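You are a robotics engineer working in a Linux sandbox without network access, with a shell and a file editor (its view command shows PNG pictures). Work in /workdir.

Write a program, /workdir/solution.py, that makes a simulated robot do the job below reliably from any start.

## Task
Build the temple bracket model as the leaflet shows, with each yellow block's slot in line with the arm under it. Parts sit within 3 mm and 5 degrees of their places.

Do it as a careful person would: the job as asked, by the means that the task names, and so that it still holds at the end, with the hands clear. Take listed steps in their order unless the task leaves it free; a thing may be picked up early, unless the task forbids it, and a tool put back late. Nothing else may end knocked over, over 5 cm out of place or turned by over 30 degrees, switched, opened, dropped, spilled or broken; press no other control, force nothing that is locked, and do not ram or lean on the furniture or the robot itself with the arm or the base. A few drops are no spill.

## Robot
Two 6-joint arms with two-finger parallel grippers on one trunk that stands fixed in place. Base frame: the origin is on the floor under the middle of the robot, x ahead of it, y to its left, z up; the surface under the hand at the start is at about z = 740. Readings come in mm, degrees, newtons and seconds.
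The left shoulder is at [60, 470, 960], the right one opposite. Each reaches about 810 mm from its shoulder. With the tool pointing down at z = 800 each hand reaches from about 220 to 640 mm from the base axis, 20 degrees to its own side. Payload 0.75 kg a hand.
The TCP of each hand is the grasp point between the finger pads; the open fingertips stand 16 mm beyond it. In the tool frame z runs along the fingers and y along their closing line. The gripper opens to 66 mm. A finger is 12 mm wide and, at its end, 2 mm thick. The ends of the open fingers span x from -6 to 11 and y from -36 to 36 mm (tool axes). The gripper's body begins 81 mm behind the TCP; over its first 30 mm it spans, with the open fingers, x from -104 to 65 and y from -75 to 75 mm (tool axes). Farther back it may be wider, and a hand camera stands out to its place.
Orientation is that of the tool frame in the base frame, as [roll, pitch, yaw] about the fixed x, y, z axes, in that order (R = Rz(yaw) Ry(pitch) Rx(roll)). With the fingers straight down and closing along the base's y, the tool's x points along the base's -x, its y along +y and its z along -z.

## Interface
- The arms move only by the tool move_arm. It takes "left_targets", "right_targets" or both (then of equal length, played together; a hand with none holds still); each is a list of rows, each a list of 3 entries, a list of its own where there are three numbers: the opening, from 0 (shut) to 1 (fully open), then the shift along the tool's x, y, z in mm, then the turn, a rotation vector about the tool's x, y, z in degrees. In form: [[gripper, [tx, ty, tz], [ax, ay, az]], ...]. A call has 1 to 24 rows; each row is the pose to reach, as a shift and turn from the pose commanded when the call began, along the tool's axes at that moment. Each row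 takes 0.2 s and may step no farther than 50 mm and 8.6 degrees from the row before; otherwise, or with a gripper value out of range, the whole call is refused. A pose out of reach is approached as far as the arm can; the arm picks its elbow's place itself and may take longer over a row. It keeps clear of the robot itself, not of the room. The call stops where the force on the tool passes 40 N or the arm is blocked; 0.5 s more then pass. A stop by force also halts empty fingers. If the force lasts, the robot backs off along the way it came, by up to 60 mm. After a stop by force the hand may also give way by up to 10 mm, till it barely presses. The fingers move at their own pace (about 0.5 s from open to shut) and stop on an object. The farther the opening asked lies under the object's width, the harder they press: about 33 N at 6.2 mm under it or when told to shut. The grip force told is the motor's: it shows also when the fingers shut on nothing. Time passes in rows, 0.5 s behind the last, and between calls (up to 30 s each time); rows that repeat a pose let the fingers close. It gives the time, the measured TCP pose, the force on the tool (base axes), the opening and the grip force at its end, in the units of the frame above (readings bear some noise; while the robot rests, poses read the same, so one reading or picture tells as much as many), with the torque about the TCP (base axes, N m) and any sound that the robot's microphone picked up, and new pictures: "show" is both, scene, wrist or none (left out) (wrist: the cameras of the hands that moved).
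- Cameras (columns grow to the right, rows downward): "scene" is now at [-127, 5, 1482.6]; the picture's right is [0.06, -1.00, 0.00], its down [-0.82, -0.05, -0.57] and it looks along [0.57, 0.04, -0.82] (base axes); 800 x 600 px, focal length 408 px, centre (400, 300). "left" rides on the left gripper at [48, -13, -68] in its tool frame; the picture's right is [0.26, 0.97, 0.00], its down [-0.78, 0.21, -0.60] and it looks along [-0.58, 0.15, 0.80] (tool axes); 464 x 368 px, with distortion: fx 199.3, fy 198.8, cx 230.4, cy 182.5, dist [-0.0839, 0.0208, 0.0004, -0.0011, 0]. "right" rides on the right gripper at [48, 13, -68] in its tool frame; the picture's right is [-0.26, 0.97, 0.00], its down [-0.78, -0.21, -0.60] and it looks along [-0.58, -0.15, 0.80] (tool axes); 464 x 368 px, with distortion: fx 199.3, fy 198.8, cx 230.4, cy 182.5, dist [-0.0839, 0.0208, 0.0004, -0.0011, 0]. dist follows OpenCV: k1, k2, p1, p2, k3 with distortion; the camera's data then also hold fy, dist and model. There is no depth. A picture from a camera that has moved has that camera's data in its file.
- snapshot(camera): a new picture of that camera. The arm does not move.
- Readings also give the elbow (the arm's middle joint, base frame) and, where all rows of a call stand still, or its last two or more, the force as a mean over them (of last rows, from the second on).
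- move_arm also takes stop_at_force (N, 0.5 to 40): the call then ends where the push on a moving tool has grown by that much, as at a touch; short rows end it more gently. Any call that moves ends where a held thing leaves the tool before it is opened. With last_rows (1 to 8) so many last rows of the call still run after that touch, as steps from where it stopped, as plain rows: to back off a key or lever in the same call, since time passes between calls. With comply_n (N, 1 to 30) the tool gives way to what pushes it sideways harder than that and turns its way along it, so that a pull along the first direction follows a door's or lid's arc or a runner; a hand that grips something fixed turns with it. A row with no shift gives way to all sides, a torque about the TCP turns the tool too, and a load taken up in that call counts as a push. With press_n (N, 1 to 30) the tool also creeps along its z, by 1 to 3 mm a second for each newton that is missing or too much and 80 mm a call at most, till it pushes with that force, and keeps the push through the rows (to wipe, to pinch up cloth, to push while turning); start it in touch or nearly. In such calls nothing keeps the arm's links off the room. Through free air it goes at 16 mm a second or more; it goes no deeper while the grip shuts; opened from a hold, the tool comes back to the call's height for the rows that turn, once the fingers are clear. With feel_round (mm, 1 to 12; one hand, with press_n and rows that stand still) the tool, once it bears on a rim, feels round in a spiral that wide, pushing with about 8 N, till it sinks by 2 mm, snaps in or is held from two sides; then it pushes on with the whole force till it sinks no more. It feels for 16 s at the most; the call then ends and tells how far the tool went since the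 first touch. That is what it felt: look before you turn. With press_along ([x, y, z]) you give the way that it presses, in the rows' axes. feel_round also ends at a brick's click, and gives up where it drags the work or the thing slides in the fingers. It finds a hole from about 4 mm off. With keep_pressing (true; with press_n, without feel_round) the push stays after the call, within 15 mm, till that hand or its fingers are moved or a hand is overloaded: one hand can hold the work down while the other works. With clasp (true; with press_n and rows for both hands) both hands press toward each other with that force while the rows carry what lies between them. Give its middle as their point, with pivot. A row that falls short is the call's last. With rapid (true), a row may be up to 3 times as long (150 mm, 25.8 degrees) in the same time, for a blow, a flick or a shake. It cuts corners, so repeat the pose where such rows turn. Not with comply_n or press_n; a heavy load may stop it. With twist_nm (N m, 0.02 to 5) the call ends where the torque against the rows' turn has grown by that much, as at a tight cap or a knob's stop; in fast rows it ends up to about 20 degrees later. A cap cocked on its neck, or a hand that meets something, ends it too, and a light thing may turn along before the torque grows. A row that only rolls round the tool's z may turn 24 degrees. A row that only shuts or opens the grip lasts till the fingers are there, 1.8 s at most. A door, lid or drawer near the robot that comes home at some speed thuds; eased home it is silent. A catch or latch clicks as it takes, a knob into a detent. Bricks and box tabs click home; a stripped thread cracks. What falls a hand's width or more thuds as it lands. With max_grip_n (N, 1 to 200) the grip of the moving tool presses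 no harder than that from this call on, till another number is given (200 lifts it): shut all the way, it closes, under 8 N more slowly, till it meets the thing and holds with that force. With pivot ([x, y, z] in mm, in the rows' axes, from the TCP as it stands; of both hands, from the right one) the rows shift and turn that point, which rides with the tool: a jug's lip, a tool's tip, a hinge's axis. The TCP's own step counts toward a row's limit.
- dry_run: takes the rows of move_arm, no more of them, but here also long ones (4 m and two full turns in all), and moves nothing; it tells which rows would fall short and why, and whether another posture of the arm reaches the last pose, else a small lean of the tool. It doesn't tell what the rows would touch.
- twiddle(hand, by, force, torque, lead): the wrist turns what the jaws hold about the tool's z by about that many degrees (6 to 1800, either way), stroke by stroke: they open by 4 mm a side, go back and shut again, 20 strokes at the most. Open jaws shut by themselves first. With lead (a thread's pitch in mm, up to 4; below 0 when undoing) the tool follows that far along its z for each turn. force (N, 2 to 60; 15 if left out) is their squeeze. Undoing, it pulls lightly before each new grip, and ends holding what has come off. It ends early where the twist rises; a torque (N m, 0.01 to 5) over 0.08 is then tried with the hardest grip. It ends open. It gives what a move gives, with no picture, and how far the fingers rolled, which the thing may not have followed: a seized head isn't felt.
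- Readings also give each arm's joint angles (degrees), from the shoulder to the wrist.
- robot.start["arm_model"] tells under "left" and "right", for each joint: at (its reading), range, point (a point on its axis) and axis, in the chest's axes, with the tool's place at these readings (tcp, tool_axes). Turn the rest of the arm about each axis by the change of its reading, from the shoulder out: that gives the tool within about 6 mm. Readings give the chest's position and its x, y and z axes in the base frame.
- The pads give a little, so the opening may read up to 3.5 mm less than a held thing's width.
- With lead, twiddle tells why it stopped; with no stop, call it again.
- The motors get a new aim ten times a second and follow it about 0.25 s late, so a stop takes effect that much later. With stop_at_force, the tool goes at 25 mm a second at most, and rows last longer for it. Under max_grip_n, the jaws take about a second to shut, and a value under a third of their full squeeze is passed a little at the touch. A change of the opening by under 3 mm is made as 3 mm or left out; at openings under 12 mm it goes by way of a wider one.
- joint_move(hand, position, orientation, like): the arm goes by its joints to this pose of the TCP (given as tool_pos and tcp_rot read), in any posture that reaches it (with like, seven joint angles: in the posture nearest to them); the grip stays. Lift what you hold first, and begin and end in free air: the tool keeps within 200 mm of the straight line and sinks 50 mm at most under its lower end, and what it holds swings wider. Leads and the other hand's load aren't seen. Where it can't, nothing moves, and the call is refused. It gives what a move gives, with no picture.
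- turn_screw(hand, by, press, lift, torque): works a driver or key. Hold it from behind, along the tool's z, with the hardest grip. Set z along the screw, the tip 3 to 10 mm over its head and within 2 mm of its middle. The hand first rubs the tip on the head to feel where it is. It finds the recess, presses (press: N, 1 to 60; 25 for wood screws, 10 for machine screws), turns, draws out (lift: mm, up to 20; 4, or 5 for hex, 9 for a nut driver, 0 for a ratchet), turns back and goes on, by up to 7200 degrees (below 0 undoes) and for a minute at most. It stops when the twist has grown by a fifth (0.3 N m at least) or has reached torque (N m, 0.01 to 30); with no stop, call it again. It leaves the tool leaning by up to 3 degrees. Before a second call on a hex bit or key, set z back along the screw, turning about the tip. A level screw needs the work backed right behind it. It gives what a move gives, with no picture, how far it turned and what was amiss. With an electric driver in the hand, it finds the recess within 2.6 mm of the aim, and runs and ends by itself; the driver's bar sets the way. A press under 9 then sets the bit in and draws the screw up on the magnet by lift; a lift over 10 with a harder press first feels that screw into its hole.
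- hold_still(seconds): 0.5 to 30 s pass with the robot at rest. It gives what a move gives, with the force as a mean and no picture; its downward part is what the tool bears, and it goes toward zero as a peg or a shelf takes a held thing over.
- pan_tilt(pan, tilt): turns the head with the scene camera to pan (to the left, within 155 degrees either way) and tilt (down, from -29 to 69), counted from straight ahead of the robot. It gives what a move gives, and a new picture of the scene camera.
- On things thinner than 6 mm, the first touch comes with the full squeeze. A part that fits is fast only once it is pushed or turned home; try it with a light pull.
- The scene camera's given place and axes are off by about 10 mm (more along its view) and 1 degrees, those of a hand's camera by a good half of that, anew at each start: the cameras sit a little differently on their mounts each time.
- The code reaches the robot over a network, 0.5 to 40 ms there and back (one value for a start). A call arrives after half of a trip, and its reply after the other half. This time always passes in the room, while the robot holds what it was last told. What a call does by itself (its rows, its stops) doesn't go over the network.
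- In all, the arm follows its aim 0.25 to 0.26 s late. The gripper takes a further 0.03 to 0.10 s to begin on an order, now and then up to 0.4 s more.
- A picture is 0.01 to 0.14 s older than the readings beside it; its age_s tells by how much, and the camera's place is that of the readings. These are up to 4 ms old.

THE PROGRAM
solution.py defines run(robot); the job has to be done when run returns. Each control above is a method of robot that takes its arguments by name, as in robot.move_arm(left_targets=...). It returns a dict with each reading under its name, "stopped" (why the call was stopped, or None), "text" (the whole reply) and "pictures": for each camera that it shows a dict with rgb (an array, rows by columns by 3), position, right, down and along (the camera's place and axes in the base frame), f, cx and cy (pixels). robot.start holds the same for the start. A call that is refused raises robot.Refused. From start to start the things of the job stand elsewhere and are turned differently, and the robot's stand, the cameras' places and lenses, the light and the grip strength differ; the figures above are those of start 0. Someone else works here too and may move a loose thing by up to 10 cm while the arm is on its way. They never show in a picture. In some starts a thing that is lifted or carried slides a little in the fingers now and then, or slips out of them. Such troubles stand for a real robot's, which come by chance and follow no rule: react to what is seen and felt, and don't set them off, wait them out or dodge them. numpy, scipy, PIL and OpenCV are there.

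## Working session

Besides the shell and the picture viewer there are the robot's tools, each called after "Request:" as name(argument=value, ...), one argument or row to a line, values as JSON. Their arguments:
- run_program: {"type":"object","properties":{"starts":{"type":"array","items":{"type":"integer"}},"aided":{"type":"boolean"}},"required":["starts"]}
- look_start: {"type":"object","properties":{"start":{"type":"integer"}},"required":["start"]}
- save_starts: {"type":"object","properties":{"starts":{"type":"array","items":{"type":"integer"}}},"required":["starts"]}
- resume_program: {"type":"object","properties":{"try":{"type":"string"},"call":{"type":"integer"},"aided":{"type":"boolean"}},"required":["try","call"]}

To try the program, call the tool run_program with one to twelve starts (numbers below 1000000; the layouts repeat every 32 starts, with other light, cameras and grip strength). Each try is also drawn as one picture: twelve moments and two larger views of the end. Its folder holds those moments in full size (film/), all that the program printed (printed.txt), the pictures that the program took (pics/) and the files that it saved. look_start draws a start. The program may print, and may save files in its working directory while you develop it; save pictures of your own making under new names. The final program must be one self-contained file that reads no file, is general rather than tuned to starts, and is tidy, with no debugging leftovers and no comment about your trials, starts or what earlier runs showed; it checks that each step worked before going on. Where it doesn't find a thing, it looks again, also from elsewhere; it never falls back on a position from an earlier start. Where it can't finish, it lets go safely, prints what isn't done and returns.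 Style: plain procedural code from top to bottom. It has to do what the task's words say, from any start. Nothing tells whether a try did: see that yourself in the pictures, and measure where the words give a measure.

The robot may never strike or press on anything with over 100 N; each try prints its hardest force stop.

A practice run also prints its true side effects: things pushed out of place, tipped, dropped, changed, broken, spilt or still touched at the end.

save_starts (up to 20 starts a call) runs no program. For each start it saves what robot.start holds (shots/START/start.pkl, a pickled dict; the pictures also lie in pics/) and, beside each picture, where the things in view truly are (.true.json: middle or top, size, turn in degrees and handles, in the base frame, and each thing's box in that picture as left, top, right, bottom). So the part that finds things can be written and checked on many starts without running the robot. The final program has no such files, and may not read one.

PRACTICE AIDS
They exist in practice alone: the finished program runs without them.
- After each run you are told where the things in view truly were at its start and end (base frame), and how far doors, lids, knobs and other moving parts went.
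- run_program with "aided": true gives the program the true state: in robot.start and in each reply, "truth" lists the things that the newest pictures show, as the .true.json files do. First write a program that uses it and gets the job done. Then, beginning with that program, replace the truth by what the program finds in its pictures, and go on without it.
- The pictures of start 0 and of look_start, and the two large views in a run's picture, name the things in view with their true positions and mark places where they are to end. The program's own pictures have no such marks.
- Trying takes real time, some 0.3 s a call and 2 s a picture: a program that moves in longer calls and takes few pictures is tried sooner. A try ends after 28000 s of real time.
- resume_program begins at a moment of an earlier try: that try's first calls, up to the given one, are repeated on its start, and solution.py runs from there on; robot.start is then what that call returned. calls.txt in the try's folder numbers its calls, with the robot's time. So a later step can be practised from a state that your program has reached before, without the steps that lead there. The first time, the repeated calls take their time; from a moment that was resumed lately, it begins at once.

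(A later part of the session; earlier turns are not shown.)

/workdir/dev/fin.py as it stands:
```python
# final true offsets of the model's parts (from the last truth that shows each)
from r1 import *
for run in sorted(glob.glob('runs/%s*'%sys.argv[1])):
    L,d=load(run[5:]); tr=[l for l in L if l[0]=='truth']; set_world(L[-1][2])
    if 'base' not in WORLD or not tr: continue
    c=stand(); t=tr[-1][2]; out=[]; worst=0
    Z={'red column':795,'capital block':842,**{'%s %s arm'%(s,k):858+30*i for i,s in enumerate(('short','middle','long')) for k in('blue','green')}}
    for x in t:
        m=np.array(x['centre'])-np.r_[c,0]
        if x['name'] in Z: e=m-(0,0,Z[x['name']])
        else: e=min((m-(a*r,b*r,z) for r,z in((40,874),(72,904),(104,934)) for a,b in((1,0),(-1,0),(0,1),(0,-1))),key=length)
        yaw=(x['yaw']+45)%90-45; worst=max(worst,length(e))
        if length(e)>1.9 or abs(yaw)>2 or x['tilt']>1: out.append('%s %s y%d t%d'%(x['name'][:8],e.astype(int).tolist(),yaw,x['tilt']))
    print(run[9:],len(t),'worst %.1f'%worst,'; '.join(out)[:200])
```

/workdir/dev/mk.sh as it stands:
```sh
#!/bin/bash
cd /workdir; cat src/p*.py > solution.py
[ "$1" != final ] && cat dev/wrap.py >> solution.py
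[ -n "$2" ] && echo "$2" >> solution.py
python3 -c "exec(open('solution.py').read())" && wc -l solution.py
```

```bash
cd /workdir && cat dev/res.py; python3 dev/fin.py 030 | tail -12; tail -22 runs/030_start132/trace.txt | cut -c1-200;  tail -22 runs/030_start135/trace.txt | cut -c1-200; cat dev/s4.py
```

```text
"""res.py RUN CALL [code]: builds a solution.py that resumes RUN at the first traced call >= CALL"""
from rv import *
import base64,zlib,subprocess
L,d=load(sys.argv[1])
for hand in HANDS:
    l=[l for l in L if l[0]=='look' and l[1][0]['camera']==hand][0]; set_world(l[2]); balanced(picture_of(d,L,l[1][0]))
l=[l for l in L if l[0]=='call' and l[1]>=int(sys.argv[2])][0]; print('resume at',l[1],l[2])
blob=base64.b64encode(zlib.compress(pickle.dumps((l[3],dict(GAINS))))).decode()
code='''
import base64 as _b, zlib as _z
def _run(robot):
    W, G = _pk.loads(_z.decompress(_b.b64decode("%s")))
    for n, t in W.items():
        WORLD[n] = t
        if 'kind' in t: t['shape'] = SHAPES[t['kind']]
    GAINS.update(G)
    for _round in range(%s):
        try:
            %s
        except (Setback, robot.Refused) as e: print(e)
    let_go(robot); overview(robot)
'''%(blob,sys.argv[4] if len(sys.argv)>4 else 6,sys.argv[3] if len(sys.argv)>3 else 'if work(robot): break')
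subprocess.run(['dev/mk.sh']); open('solution.py','a').write(code)
start128 16 worst 2.0 bearing  [2, 0, 0] y0 t0; bearing  [2, 0, 0] y0 t0; long blu [2, 0, 0] y0 t0; long gre [2, 0, 0] y0 t0
start129 16 worst 1.0 
start130 16 worst 1.4 
start131 16 worst 245.8 bearing  [135, -163, -125] y1 t0
start132 16 worst 3.0 bearing  [2, 2, 0] y0 t0; bearing  [3, 0, 0] y0 t0; long blu [2, 0, 0] y-1 t0; long gre [2, 1, 0] y-1 t0
start133 16 worst 1.4 
start134 16 worst 2.2 bearing  [2, -1, 0] y0 t0
start135 16 worst 3.0 bearing  [1, 2, 0] y1 t0; bearing  [1, 2, 0] y1 t0; bearing  [0, 3, 0] y1 t0; long gre [0, 2, 0] y1 t0
start136 16 worst 1.4 
start137 16 worst 324.8 bearing  [-88, -252, -185] y6 t0; bearing  [-12, -196, -185] y31 t0; bearing  [0, -260, -185] y-14 t0; long blu [11, 256, -170] y-7 t90; long gre [36, 245, -165] y-5 t0
[1159 1620]   look ('l', '[ 0.1 -0.1 -0.4 -0.1 -0.1  0. ]') ('r', '[ 0.1 -0.1  0.1 -0.   0.   0.1]') 0.9s k1:63/0.90
[1159 1620]    misfit [-1.9 -0.7  3.4  0.3 -1.5  0.7] side 1.9
[1160 1622]     nudge [ 0.2 -1.1 -2.7] err [-0.6  0.5  0.7  0.3 -1.5 -0.2] contact
[1162 1622]   look ('l', '[-0.2  0.3  0.2 -0.1  0.1  0. ]') ('r', '[-0.   0.1 -0.  -0.  -0.  -0. ]') 1.0s k1:63/0.89
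[1162 1622]    misfit [-1.4 -0.7  3.   0.4 -0.   0.8] side 1.4
[1163 1624]     nudge [ 0.4 -0.8 -0.6] err [-0.6  0.6  0.1  0.2 -1.3 -0.1] contact
[1165 1624]   look ('l', '[-0.  -0.2 -0.  -0.  -0.   0. ]') ('r', '[-0.1 -0.1 -0.  -0.  -0.   0. ]') 1.0s k1:63/0.86
[1165 1624]    misfit [-1.4 -0.7  3.   0.4  0.5  0.6] side 1.4
[1165 1624]    misfit [-0.5  0.5  0.6  0.2 -1.3 -0.1] side 0.5
[1165 1624] release 
[1168 1628]     glide [ 0.  0. 38.] err [-0.4  1.  -1.4 -0.1  0.  -0.1]
[1168 1628] seated 
[1170 1628]   look ('l', '[-0.8 -0.1  0.3  0.   0.1 -0. ]') ('r', '[-0.1  0.1 -0.1 -0.   0.   0. ]') 0.9s near/lG:78/0.73
[1170 1628]    misfit [-0.5 -0.4  2.5  0.2 -0.   0.3] side 0.5
[1170 1628] free_hands 
[1171 1631]     glide [ 0.  0. 38.] err [-0.5  1.  -1.4  0.   0.  -0.1]
[1171 1631] travel ('left', '[ 230.  470. 1010.]', '[ -2.9 -25.8 121.   -3.7  86.1  -5.4]')
[1173 1636] travel ('right', '[ 230. -470. 1010.]', '[ -4.3 -27.5 122.   -1.2  86.   -1.1]')
[1175 1642] find_parts 
[1176 1643] check_model 
[1176 1643]   discover scene []
[1176 1643] free_hands 
[1234 1686]    misfit [ 0.2 -0.2  3.1 -1.   0.7 -0.4] side 0.2
[1235 1688]     nudge [ 0.7  0.  -2.5] err [ 0.1  1.2  1.4 -1.   0.6 -0.2] contact
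[1237 1688]   look ('r', '[-0.3  0.3  0.1 -0.2 -0.1  0. ]') ('l', '[-0.  -0.   0.1 -0.  -0.   0. ]') 0.7s k1:90/0.92
[1237 1688]    misfit [ 0.3  0.3  2.1 -0.7  0.4  0.3] side 0.3
[1237 1688]    misfit [ 0.5  1.5  2.  -1.   0.5 -0.2] side 1.5
[1238 1689]     nudge [-0.5 -1.5  0. ] err [-0.7 -0.9 -2.1 -1.7  0.9 -0.6] contact
[1240 1689]   look ('r', '[-0.1 -0.  -0.  -0.1 -0.1 -0. ]') ('l', '[ 0.1  0.   0.  -0.  -0.  -0. ]') 0.7s k1:104/0.94
[1240 1689]    misfit [-0.4 -0.3  0.5 -1.2  1.2 -1.3] side 0.4
[1240 1689]    misfit [-0.6 -0.9 -0.2 -1.5  1.  -0.7] side 0.9
[1240 1689] release 
[1243 1694]     glide [ 0.  0. 38.] err [-1.7  1.1  0.9  0.4  0.3  0.1]
[1243 1694] seated 
[1245 1694]   look ('r', '[ 0.5 -0.1  0.6  0.   0.2 -0.1]') ('l', '[-0.1  0.1 -0.1 -0.  -0.   0. ]') 1.2s mB:25/0.72 near/lG:84/0.96
[1245 1694]    misfit [-0.5 -0.2  0.1  0.2 -0.3 -1.1] side 0.5
[1245 1694] free_hands 
[1245 1694] travel ('left', '[ 230.  470. 1010.]', '[  8.7 -29.4 123.8  -5.5  87.2   8. ]')
[1248 1703]     glide [-3.2 -7.6 38. ] err [-0.4  1.8  0.3  0.2  0.2  0. ]
[1248 1703] travel ('right', '[ 230. -470. 1010.]', '[  8.3 -27.5 122.1  -1.9  87.7  11.4]')
[1250 1709] find_parts 
[1251 1710] check_model 
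[1251 1710]   discover scene []
[1251 1710] free_hands 
# top tier: mapped vs true pose of the long green through the last blocks: s4.py RUN [nsteps]
from rv import *
L,d=load(sys.argv[1]); tr=[l for l in L if l[0]=='truth']
col=[t['centre'] for l in tr for t in l[2] if t['name']=='red column'][-1]; c=np.round(np.array(col[:2])/10)*10
steps=[l[1] for l in L if l[0]=='call' and l[2]=='build_step']; a=steps[-int(sys.argv[2]) if len(sys.argv)>2 else -2]
ins=False
for l in L:
    if l[0]=='call' and l[1]>=a and l[2] in('insert','release','pick'): print(l[1],l[2]); ins=l[2]!='pick'
    if l[0]=='look' and l[1][0]['call']>=a and ins:
        set_world(l[3]); call=l[1][-1]['call']; t=[x for t in tr if t[1]==call for x in t[2]]
        T=inverse(pose_of('base'))@pose_of('the long green'); v=as_vector(T)
        x=[x for x in t if x['name']=='long green arm']
        top=[(np.array(x['centre'][:2])-c).astype(int).tolist() for x in t if x['name']=='bearing block' and x['centre'][2]>925]
        h=[n for n in things() if WORLD[n]['on'] in HANDS]
        print(call,len(l[1]),'map %4.1f %4.1f y%4.1f'%(v[0],v[1],v[5]),'| true','%2d %2d y%d'%(*(np.array(x[0]['centre'][:2])-c),(x[0]['yaw']+45)%90-45) if x else '',top,'held',(inverse(pose_of('base'))@pose_of(h[0]))[:3,3].round(1) if h else '','base %d/%.2f'%(l[5].get('base',{}).get('expected',0),l[5].get('base',{}).get('share',0)))
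```

```bash
cd /workdir && python3 dev/s4.py 030_start135 1 | tail -4; python3 dev/s4.py 030_start132 1 | tail -4; python3 dev/res.py 030_start135 1245 "straighten(robot); break"
```

```text
1237 2 map  0.1  1.3 y-0.5 | true  1  1 y0 [[0, -102], [1, 105], [104, 1]] held [-103.5    2.6  186.4] base 112/0.96
1240 2 map -0.2  1.5 y 0.6 | true  0  2 y1 [[1, -102], [-1, 105], [103, 3]] held [-104.6    0.2  184.3] base 111/0.96
1240 release
1245 2 map  0.5  1.4 y 0.7 | true  0  2 y1 [[1, -102], [-1, 105], [104, 3]] held  base 94/1.00
1162 2 map  1.5  0.2 y-1.0 | true  3  1 y-1 [[-101, 3], [4, 104]] held [-104.4    1.4  185.7] base 72/0.95
1165 2 map  1.5  0.5 y-0.7 | true  2  1 y-1 [[-102, 2], [4, 104]] held [-104.5    1.   185.2] base 71/0.92
1165 release
1170 2 map  0.4  0.5 y-0.6 | true  2  1 y-1 [[-102, 2], [3, 104]] held  base 66/0.92
2014 solution.py
resume at 1245 free_hands
```

Request:
resume_program(
  try="030_start135",
  call=1245,
  aided=true,
)

```text
start 135: the program ran to its end; ended at 1754 s after 43 calls; force stops 0; side effects: none; picture: runs/032_start135/film.png
truly, at the start (base frame, mm): red column middle [320.0, -145.0, 789.0], turned -90.0 degrees; capital block middle [306.0, -229.0, 754.0], turned -68.0 degrees; short blue arm middle [259.0, 24.0, 753.0], turned -91.0 degrees; short green arm middle [281.0, 248.0, 753.0], turned -116.0 degrees; bearing block middle [391.0, -78.0, 749.0], turned -75.0 degrees; bearing block middle [449.0, -98.0, 749.0], turned -70.0 degrees; bearing block middle [408.0, -262.0, 749.0], turned -83.0 degrees; bearing block middle [294.0, -302.0, 749.0], turned -112.0 degrees; middle blue arm middle [352.0, 226.0, 753.0], turned -90.0 degrees; middle green arm middle [396.0, 292.0,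 753.0], turned -95.0 degrees; bearing block middle [600.0, -112.0, 749.0], turned -125.0 degrees; bearing block middle [458.0, -213.0, 749.0], turned -101.0 degrees; bearing block middle [396.0, -186.0, 749.0], turned -112.0 degrees; bearing block middle [593.0, -217.0, 749.0], turned -93.0 degrees; long blue arm middle [459.0, 278.0, 753.0], turned -98.0 degrees; long green arm middle [540.0, 291.0, 753.0], turned -81.0 degrees
truly, at the end (base frame, mm): red column middle [470.0, 30.0, 795.0], turned 0.0 degrees; capital block middle [470.0, 30.0, 842.0], turned -90.0 degrees; short blue arm middle [470.0, 30.0, 858.0], turned -90.0 degrees; short green arm middle [470.0, 30.0, 858.0], turned 0.0 degrees; bearing block middle [470.0, 70.0, 874.0], turned -90.0 degrees; bearing block middle [470.0, -10.0, 874.0], turned -90.0 degrees; bearing block middle [471.0, -73.0, 934.0], turned -90.0 degrees; bearing block middle [470.0, 135.0, 934.0], turned -90.0 degrees; middle blue arm middle [470.0, 31.0, 888.0], turned -90.0 degrees; middle green arm middle [470.0, 31.0, 888.0], turned 0.0 degrees; bearing block middle [430.0, 31.0, 874.0], turned 180.0 degrees; bearing block middle [469.0, 103.0, 904.0], turned 91.0 degrees; bearing block middle [471.0, -41.0, 904.0], turned -89.0 degrees; bearing block middle [573.0, 31.0, 934.0], turned 180.0 degrees; long blue arm middle [470.0, 31.0, 918.0], turned -90.0 degrees; long green arm middle [470.0, 30.0, 918.0], turned 0.0 degrees
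placed 20 calls 43 cpu 10
```

```bash
cd /workdir && cut -c1-170 runs/032_start135/trace.txt | head -50; python3 dev/res.py 030_start131 941
```

```text
[0 0] straighten 
[0 0] travel ('right', '[ 230. -470. 1010.]', '[  8.3 -27.6 122.1  -1.9  87.6  11.4]')
[2 1702] travel ('left', '[466.1  12.2 978.9]', '[-51.7  52.1  33.7  10.8  83.6 -53.5]')
[6 1714]   look ('l', '[-1.5  1.6  0.6 -0.4  0.   0.4]') 0.6s lG:80/0.93
[7 1716]     glide [ -3.1  -1.6 -22.5] err [ 0.4  0.1 -1.6 -0.2  0.3  0. ]
[8 1716]   look ('l', '[-0.2  0.1  0.6 -0.1  0.3  0. ]') 0.6s near/mG:50/0.73 lG:69/0.99
[9 1717]     glide [ -0.8  -0.3 -23.3] err [ 0.2  0.2 -0.2 -0.2 -0.2  0.2]
[10 1717]   look ('l', '[-0.6  0.5 -0.3 -0.1  0.2 -0. ]') 0.3s near/mG:24/0.48 left/lB:35/0.67
[10 1717] watch 
[10 1717] travel ('right', '[ 516.5 -124.7 1020.2]', '[ 24.1  45.3  52.6  53.9  76.7 -84.9]')
[13 1724]   look ('r', '[ 1.  -0.3 -0.7  0.   0.1  0.2]') 0.2s near/sG:17/0.68 left/lB:22/0.74
[16 1726]   look ('l', '[ 0.2 -0.3  0.6  0.   0.   0.1]') ('r', '[-0.6 -0.4  0.5 -0.1 -0.2 -0.1]') 0.6s left/lB:68/0.73
[17 1727]     nudge [ 0.  -1.8  0. ] err [-0.5  0.9 -0.2 -0.   0.1 -0.2] contact
[19 1727]   look ('l', '[-0.2  0.3 -0.1 -0.1  0.1 -0. ]') ('r', '[-0.  -0.1  0.2 -0.1 -0.  -0. ]') 0.5s left/lB:72/0.71
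[20 1729]     nudge [ 0.4 -1.4 -0. ] err [-0.3  1.2 -0.   0.   0.  -0.2] contact
[22 1729]   look ('l', '[-0.  -0.  -0.1  0.1  0.   0. ]') ('r', '[ 0.1 -0.1  0.  -0.  -0.  -0. ]') 0.5s left/lB:70/0.73
[23 1730]     nudge [ 0.3 -1.1 -0. ] err [-0.3  1.1 -0.  -0.1 -0.  -0.3] contact
[25 1730]   look ('l', '[-0.   0.1  0.  -0.   0.  -0. ]') ('r', '[-0.1 -0.   0.  -0.   0.   0. ]') 0.4s left/lB:71/0.73
[26 1731]     nudge [ 0.3 -1.2 -0. ] err [-0.4  1.   0.4 -0.1  0.2 -0.1] contact
[28 1731]   look ('l', '[ 0.1 -0.1  0.1  0.  -0.   0. ]') ('r', '[-0.  -0.2 -0.  -0.  -0.   0. ]') 0.5s near/sG:29/0.75 left/lB:71/0.73
[29 1733]     nudge [ 0.5 -0.8  0. ] err [-0.5  0.7  0.1 -0.1 -0.  -0.1] contact
[31 1733]   look ('l', '[ 0.   0.   0.1 -0.   0.1 -0. ]') ('r', '[-0. -0.  0.  0.  0.  0.]') 0.5s left/lB:68/0.72
[32 1734]     nudge [ 0.5 -0.7  0. ] err [-0.5  0.7 -0.   0.   0.  -0.1] contact
[35 1738]     glide [ 0.  0. 38.] err [-0.5 -0.4 -1.9 -0.1  0.1  0.1]
[37 1738]   look ('l', '[-0.3 -0.5  0.3  0.   0.   0.1]') ('r', '[-0.  -0.1  0.1 -0.  -0.  -0. ]') 0.5s near/sG:21/0.67
[37 1738] free_hands 
[38 1740]     glide [ 0.  0. 38.] err [-0.3  0.3 -1.1 -0.2 -0.1  0.3]
[38 1740] travel ('left', '[ 230.  470. 1010.]', '[  8.2 -29.7 123.9  -5.2  87.    7. ]')
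[40 1746] travel ('right', '[ 230. -470. 1010.]', '[  8.9 -27.4 122.   -2.1  87.9  11.8]')
2014 solution.py
resume at 941 make_room
```

Request:
resume_program(
  try="030_start131",
  call=941,
  aided=true,
)

```text
start 131: the program ran to its end; ended at 1537 s after 57 calls; force stops 0; side effects: none; picture: runs/033_start131/film.png
truly, at the start (base frame, mm): red column middle [370.0, -95.0, 789.0], turned -90.0 degrees; capital block middle [371.0, -190.0, 754.0], turned -78.0 degrees; short blue arm middle [431.0, 167.0, 753.0], turned -89.0 degrees; short green arm middle [340.0, 313.0, 753.0], turned -99.0 degrees; bearing block middle [385.0, -35.0, 749.0], turned -85.0 degrees; bearing block middle [434.0, -120.0, 749.0], turned -77.0 degrees; bearing block middle [457.0, -231.0, 749.0], turned -101.0 degrees; bearing block middle [409.0, -262.0, 749.0], turned -77.0 degrees; middle blue arm middle [399.0, 346.0, 753.0], turned -97.0 degrees; middle green arm middle [447.0, 358.0, 753.0], turned -87.0 degrees; bearing block middle [628.0, -60.0, 749.0], turned -91.0 degrees; bearing block middle [484.0, -147.0, 749.0], turned -94.0 degrees; bearing block middle [636.0, -149.0, 749.0], turned -115.0 degrees; bearing block middle [570.0, -327.0, 749.0], turned -97.0 degrees; long blue arm middle [493.0, 294.0, 753.0], turned -93.0 degrees; long green arm middle [559.0, 317.0, 753.0], turned -98.0 degrees
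truly, at the end (base frame, mm): red column middle [520.0, 80.0, 795.0], turned 1.0 degrees; capital block middle [520.0, 80.0, 842.0], turned -90.0 degrees; short blue arm middle [520.0, 80.0, 858.0], turned -90.0 degrees; short green arm middle [520.0, 80.0, 858.0], turned -179.0 degrees; bearing block middle [521.0, 40.0, 874.0], turned -90.0 degrees; bearing block middle [521.0, 120.0, 874.0], turned -90.0 degrees; bearing block middle [449.0, 79.0, 904.0], turned -179.0 degrees; bearing block middle [624.0, 81.0, 934.0], turned -180.0 degrees; middle blue arm middle [521.0, 80.0, 888.0], turned -90.0 degrees; middle green arm middle [521.0, 80.0, 888.0], turned 1.0 degrees; bearing block middle [699.0, -83.0, 749.0], turned -90.0 degrees; bearing block middle [593.0, 81.0, 904.0], turned -179.0 degrees; bearing block middle [521.0, 8.0, 904.0], turned -90.0 degrees; bearing block middle [520.0, 184.0, 934.0], turned 90.0 degrees; long blue arm middle [520.0, 80.0, 918.0], turned -90.0 degrees; long green arm middle [520.0, 80.0, 918.0], turned 1.0 degrees
the right hand does not get to its place
no grasp on the block is free
no grasp on the block is free
no grasp on the block is free
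no grasp on the block is free
no grasp on the block is free
placed 19 calls 57 cpu 15
```

```bash
cd /workdir && cut -c1-220 runs/033_start131/trace.txt | head -70; python3 dev/rv.py 033_start131 14 18
```

```text
[0 0] free_hands 
[0 0] travel ('left', '[ 230.  470. 1010.]', '[  6.7 -24.1 119.4   2.8  84.6   8.5]')
[2 1461] travel ('right', '[ 230. -470. 1010.]', '[  6.5 -20.7 118.3   3.6  86.4   8.2]')
[4 1468] find_parts 
[5 1469] check_model 
[5 1469]   discover scene []
[5 1469] make_room 
[5 1469] build_step =========== the near block on the long green
[5 1469]  plan block 3 [ 688.5 -112.1   91.6] up [-0.  0.  1.] right tcp [-4.3 19.5 33.6] z [ 0.4 -0.7 -0.6] [] 1.1s
[5 1469] drag 
[5 1469] travel ('right', '[ 669.2 -117.   804.6]', '[30.  75.3 35.9  0.5 20.8  4.3]')
[8 1477]   look ('r', '[-0.1  0.4  0.  -0.  -0.4 -0. ]') 0.3s k3:85/0.93
[9 1479]     glide [  4.4   2.6 -24.7] err [-1.7 -2.2 -2.2 -0.4  0.4 -0.1]
[10 1479]     nudge [1.7 2.2 2.2] err [-0.6 -0.3  0.3  0.2 -0.2  0.2] 
[11 1479]   look ('r', '[-0.   0.2 -0.1 -0.   0.2  0. ]') 0.3s k3:71/0.95
[12 1480]     nudge [ 0.7 -0.1 -4.9] err [-1.3  0.6  0.7  0.4 -0.6  0.3] 
[13 1480]   look ('r', '[ 0.1 -0.   0.1 -0.   0.   0. ]') 0.0s 
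[14 1481]     nudge [ 1.2 -0.6 -1.6] err [-0.7 -1.3  0.3  0.3 -0.3 -0.3] 
[15 1482]     nudge [ 0.7  1.3 -0.3] err [-1.2 -0.6  0.3  0.5 -0.2 -0.2] 
[16 1483]     nudge [ 1.2  0.6 -0.3] err [-1.2 -0.6  0.3  0.5 -0.2 -0.2] 
[17 1484]     nudge [ 1.2  0.6 -0.3] err [-1.2 -0.4  0.3  0.5 -0.2 -0.1] 
[21 1489]   look ('r', '[ 0.  -1.8  0.1  0.2 -0.2 -0.1]') 0.3s k1:76/0.97
[21 1489]  plan block 1 [ 695.  -112.5   90.8] up [-0. -0.  1.] right tcp [-4.8 20.1 33. ] z [ 0.4 -0.7 -0.6] [] 1.0s
[21 1489] drag 
[21 1489] travel ('right', '[ 675.  -117.6  804. ]', '[29.7 75.7 37.3  0.4 15.2  4.4]')
[23 1492]   look ('r', '[-0.   0.  -0.1 -0.   0.1  0.1]') 0.3s k1:95/0.94
[24 1493]     glide [  0.7  -1.9 -21. ] err [-1.5  0.7 -1.9 -0.3 -0.1  0.2]
[25 1494]     nudge [ 1.5 -0.7  1.9] err [ 0.6  1.   0.6  0.2 -0.9 -0.2] 
[26 1494]   look ('r', '[-0.1  0.1 -0.1 -0.1  0.   0.2]') 0.3s k1:55/0.90
[27 1495]     nudge [-0.5 -1.6 -5.3] err [-1.2 -0.4 -2.7 -0.3 -0.2 -0. ] 
[28 1495]   look ('r', '[0. 0. 0. 0. 0. 0.]') 0.4s k1:66/0.45
[29 1497] SHORT ['right hand out of reach, approached as far as the arm can: row 5 (row 5: joint 2 at its end (1 is at the shoulder); short by 4.0 mm and 5.0 degrees)']
[30 1499] DESYNC [  9.4 -14.4  34.6   8.6 -57.6  14.3]
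[30 1499]     glide [ 24.9 -12.1   1.7] err [-72.2  29.7 -14.8  -1.6   0.6 -48.5]
[32 1501] SHORT ['right hand out of reach, approached as far as the arm can: row 4 (row 4: joint 2 at its end (1 is at the shoulder); short by 26.0 mm and 6.0 degrees)']
[32 1501] DESYNC [  6.9 -25.1  50.5  12.8 -26.5 -10.9]
[32 1501]     nudge [ 72.2 -29.7  14.8] err [-82.6 -18.2 -16.5  -6.2  -5.8 -30.1] 
[34 1503] SHORT ['right hand out of reach, approached as far as the arm can: row 3 (row 3: joint 2 at its end (1 is at the shoulder); short by 5.0 mm and 3.0 degrees)']
[34 1503] DESYNC [  0.8 -28.6  57.4   7.9 -17.4 -22.8]
[34 1503]     nudge [82.6 18.2 16.5] err [-84.  -40.7  -7.9  -1.6 -15.1 -18.3] 
[36 1504] DESYNC [ -0.  -28.9  58.1   8.5 -15.5 -26. ]
[36 1504]     nudge [84.  40.7  7.9] err [-83.3 -37.5  -3.9   0.2 -16.7 -17.4] 
[38 1506] DESYNC [  0.  -28.9  57.5   8.9 -14.8 -26.6]
[38 1506]     nudge [83.3 37.5  3.9] err [-81.  -35.8  -0.2   0.9 -17.3 -17.5] 
[40 1507] SHORT ['right hand out of reach, approached as far as the arm can: row 1 (row 1: joint 2 at its end (1 is at the shoulder); short by 5.0 mm and 1.0 degrees)']
[40 1507] DESYNC [  0.1 -29.   57.5   8.9 -14.4 -27.1]
[40 1507]     nudge [81.  35.8  0.2] err [-80.5 -35.1   0.1   0.9 -17.8 -17.4] 
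[42 1509] SHORT ['right hand out of reach, approached as far as the arm can: row 1 (row 1: joint 2 at its end (1 is at the shoulder); short by 4.0 mm and 1.0 degrees)']
[42 1509] DESYNC [ -0.1 -28.8  57.2   9.3 -14.4 -27. ]
[42 1509]     nudge [80.5 35.1 -0.1] err [-78.3 -36.1   0.1   0.9 -17.9 -17.9] 
[44 1510] SHORT ['right hand out of reach, approached as far as the arm can: row 1 (row 1: joint 2 at its end (1 is at the shoulder); short by 4.0 mm and 1.0 degrees)']
[44 1510] DESYNC [  0.  -29.2  57.9   9.5 -15.  -27.5]
[44 1510]     nudge [78.3 36.1 -0.1] err [-78.2 -36.   -0.2   1.1 -18.2 -18. ] 
[46 1512] SHORT ['right hand out of reach, approached as far as the arm can: row 1 (row 1: joint 2 at its end (1 is at the shoulder); short by 6.0 mm and 1.0 degrees)']
[46 1512] DESYNC [  0.1 -28.8  57.2   9.9 -15.  -27.7]
[46 1512]     nudge [78.2 36.   0.2] err [-77.6 -35.1   0.4   1.2 -18.4 -18. ] 
[46 1512] SETBACK in drag the right hand does not get to its place
[46 1512] SETBACK in build_step the right hand does not get to its place
[46 1512] free_hands 
[49 1515]     glide [ 0.  0. 38.] err [ 0.9 -2.9 -2.3 -0.   0.  -0.4]
[49 1515] travel ('right', '[ 230. -470. 1010.]', '[  6.3 -20.8 118.3   3.8  86.5   7.8]')
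[51 1523] find_parts 
[52 1524] check_model 
[52 1524]   discover scene []
[52 1524] make_room 
[52 1524] build_step =========== the near block on the long green
[52 1524] SETBACK in build_step no grasp on the block is free
[52 1524] free_hands 
[52 1524] find_parts 
[53 1526] check_model 
```

View /workdir/runs/033_start131/film.png

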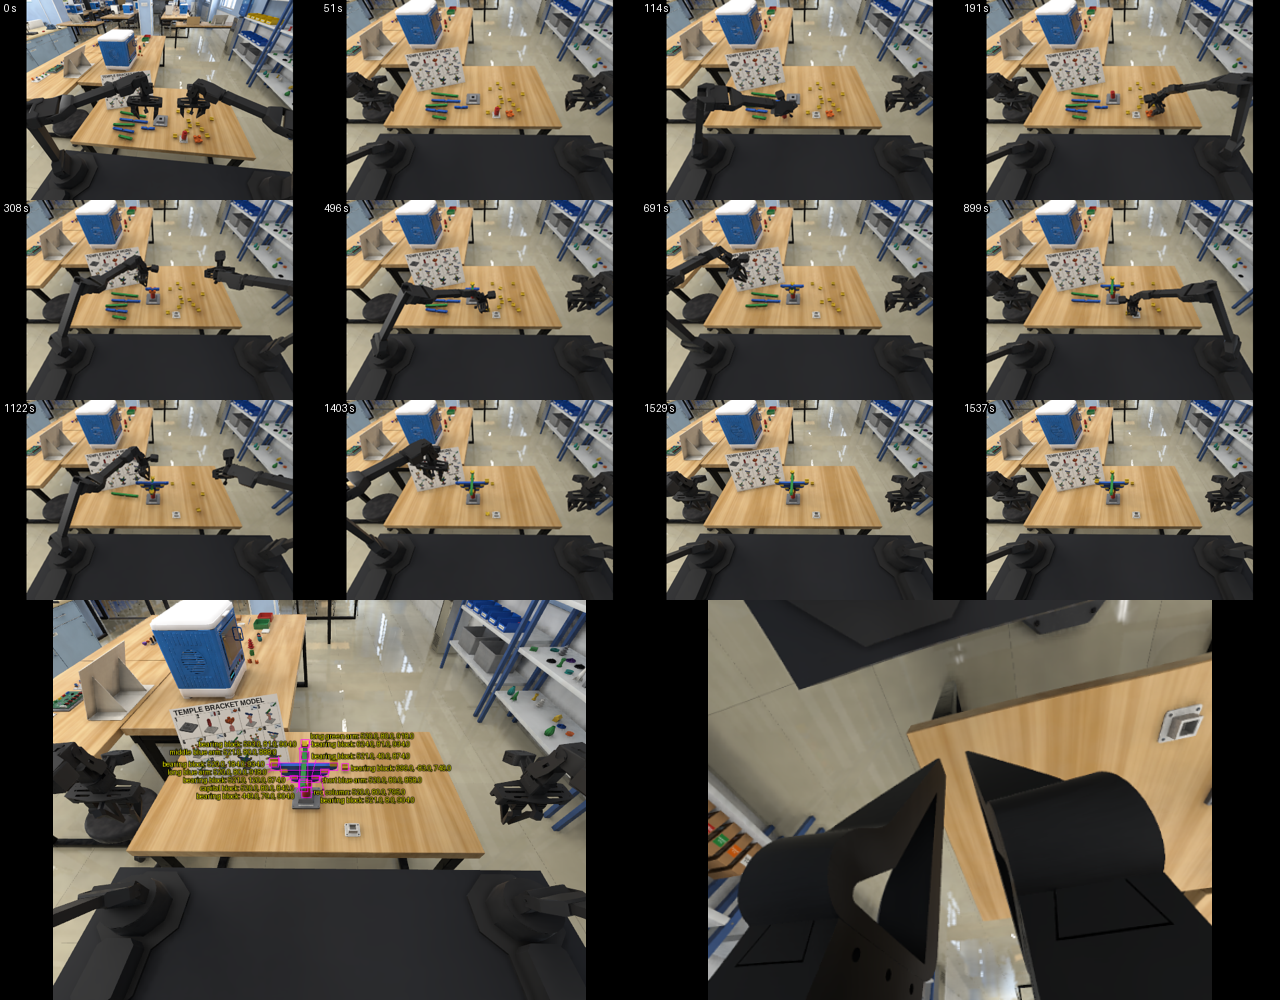

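```bash
cd /workdir && python3 dev/rv.py 033_start131 11 13 21 26 28b 28; python3 dev/tru.py 033_start131 "bearing block" 2>&1 | tail -3; cat dev/tru.py
```

```text
from rv import *
L,d=load(sys.argv[1]); tr=[l for l in L if l[0]=='truth']
for c in sys.argv[3:]:
    t=[t for t in tr if t[1]>=int(c) and any(sys.argv[2] in x['name'] for x in t[2])][0]
    print(t[1],[(x['centre'],x['yaw'],x.get('tilt')) for x in t[2] if sys.argv[2] in x['name']])
```

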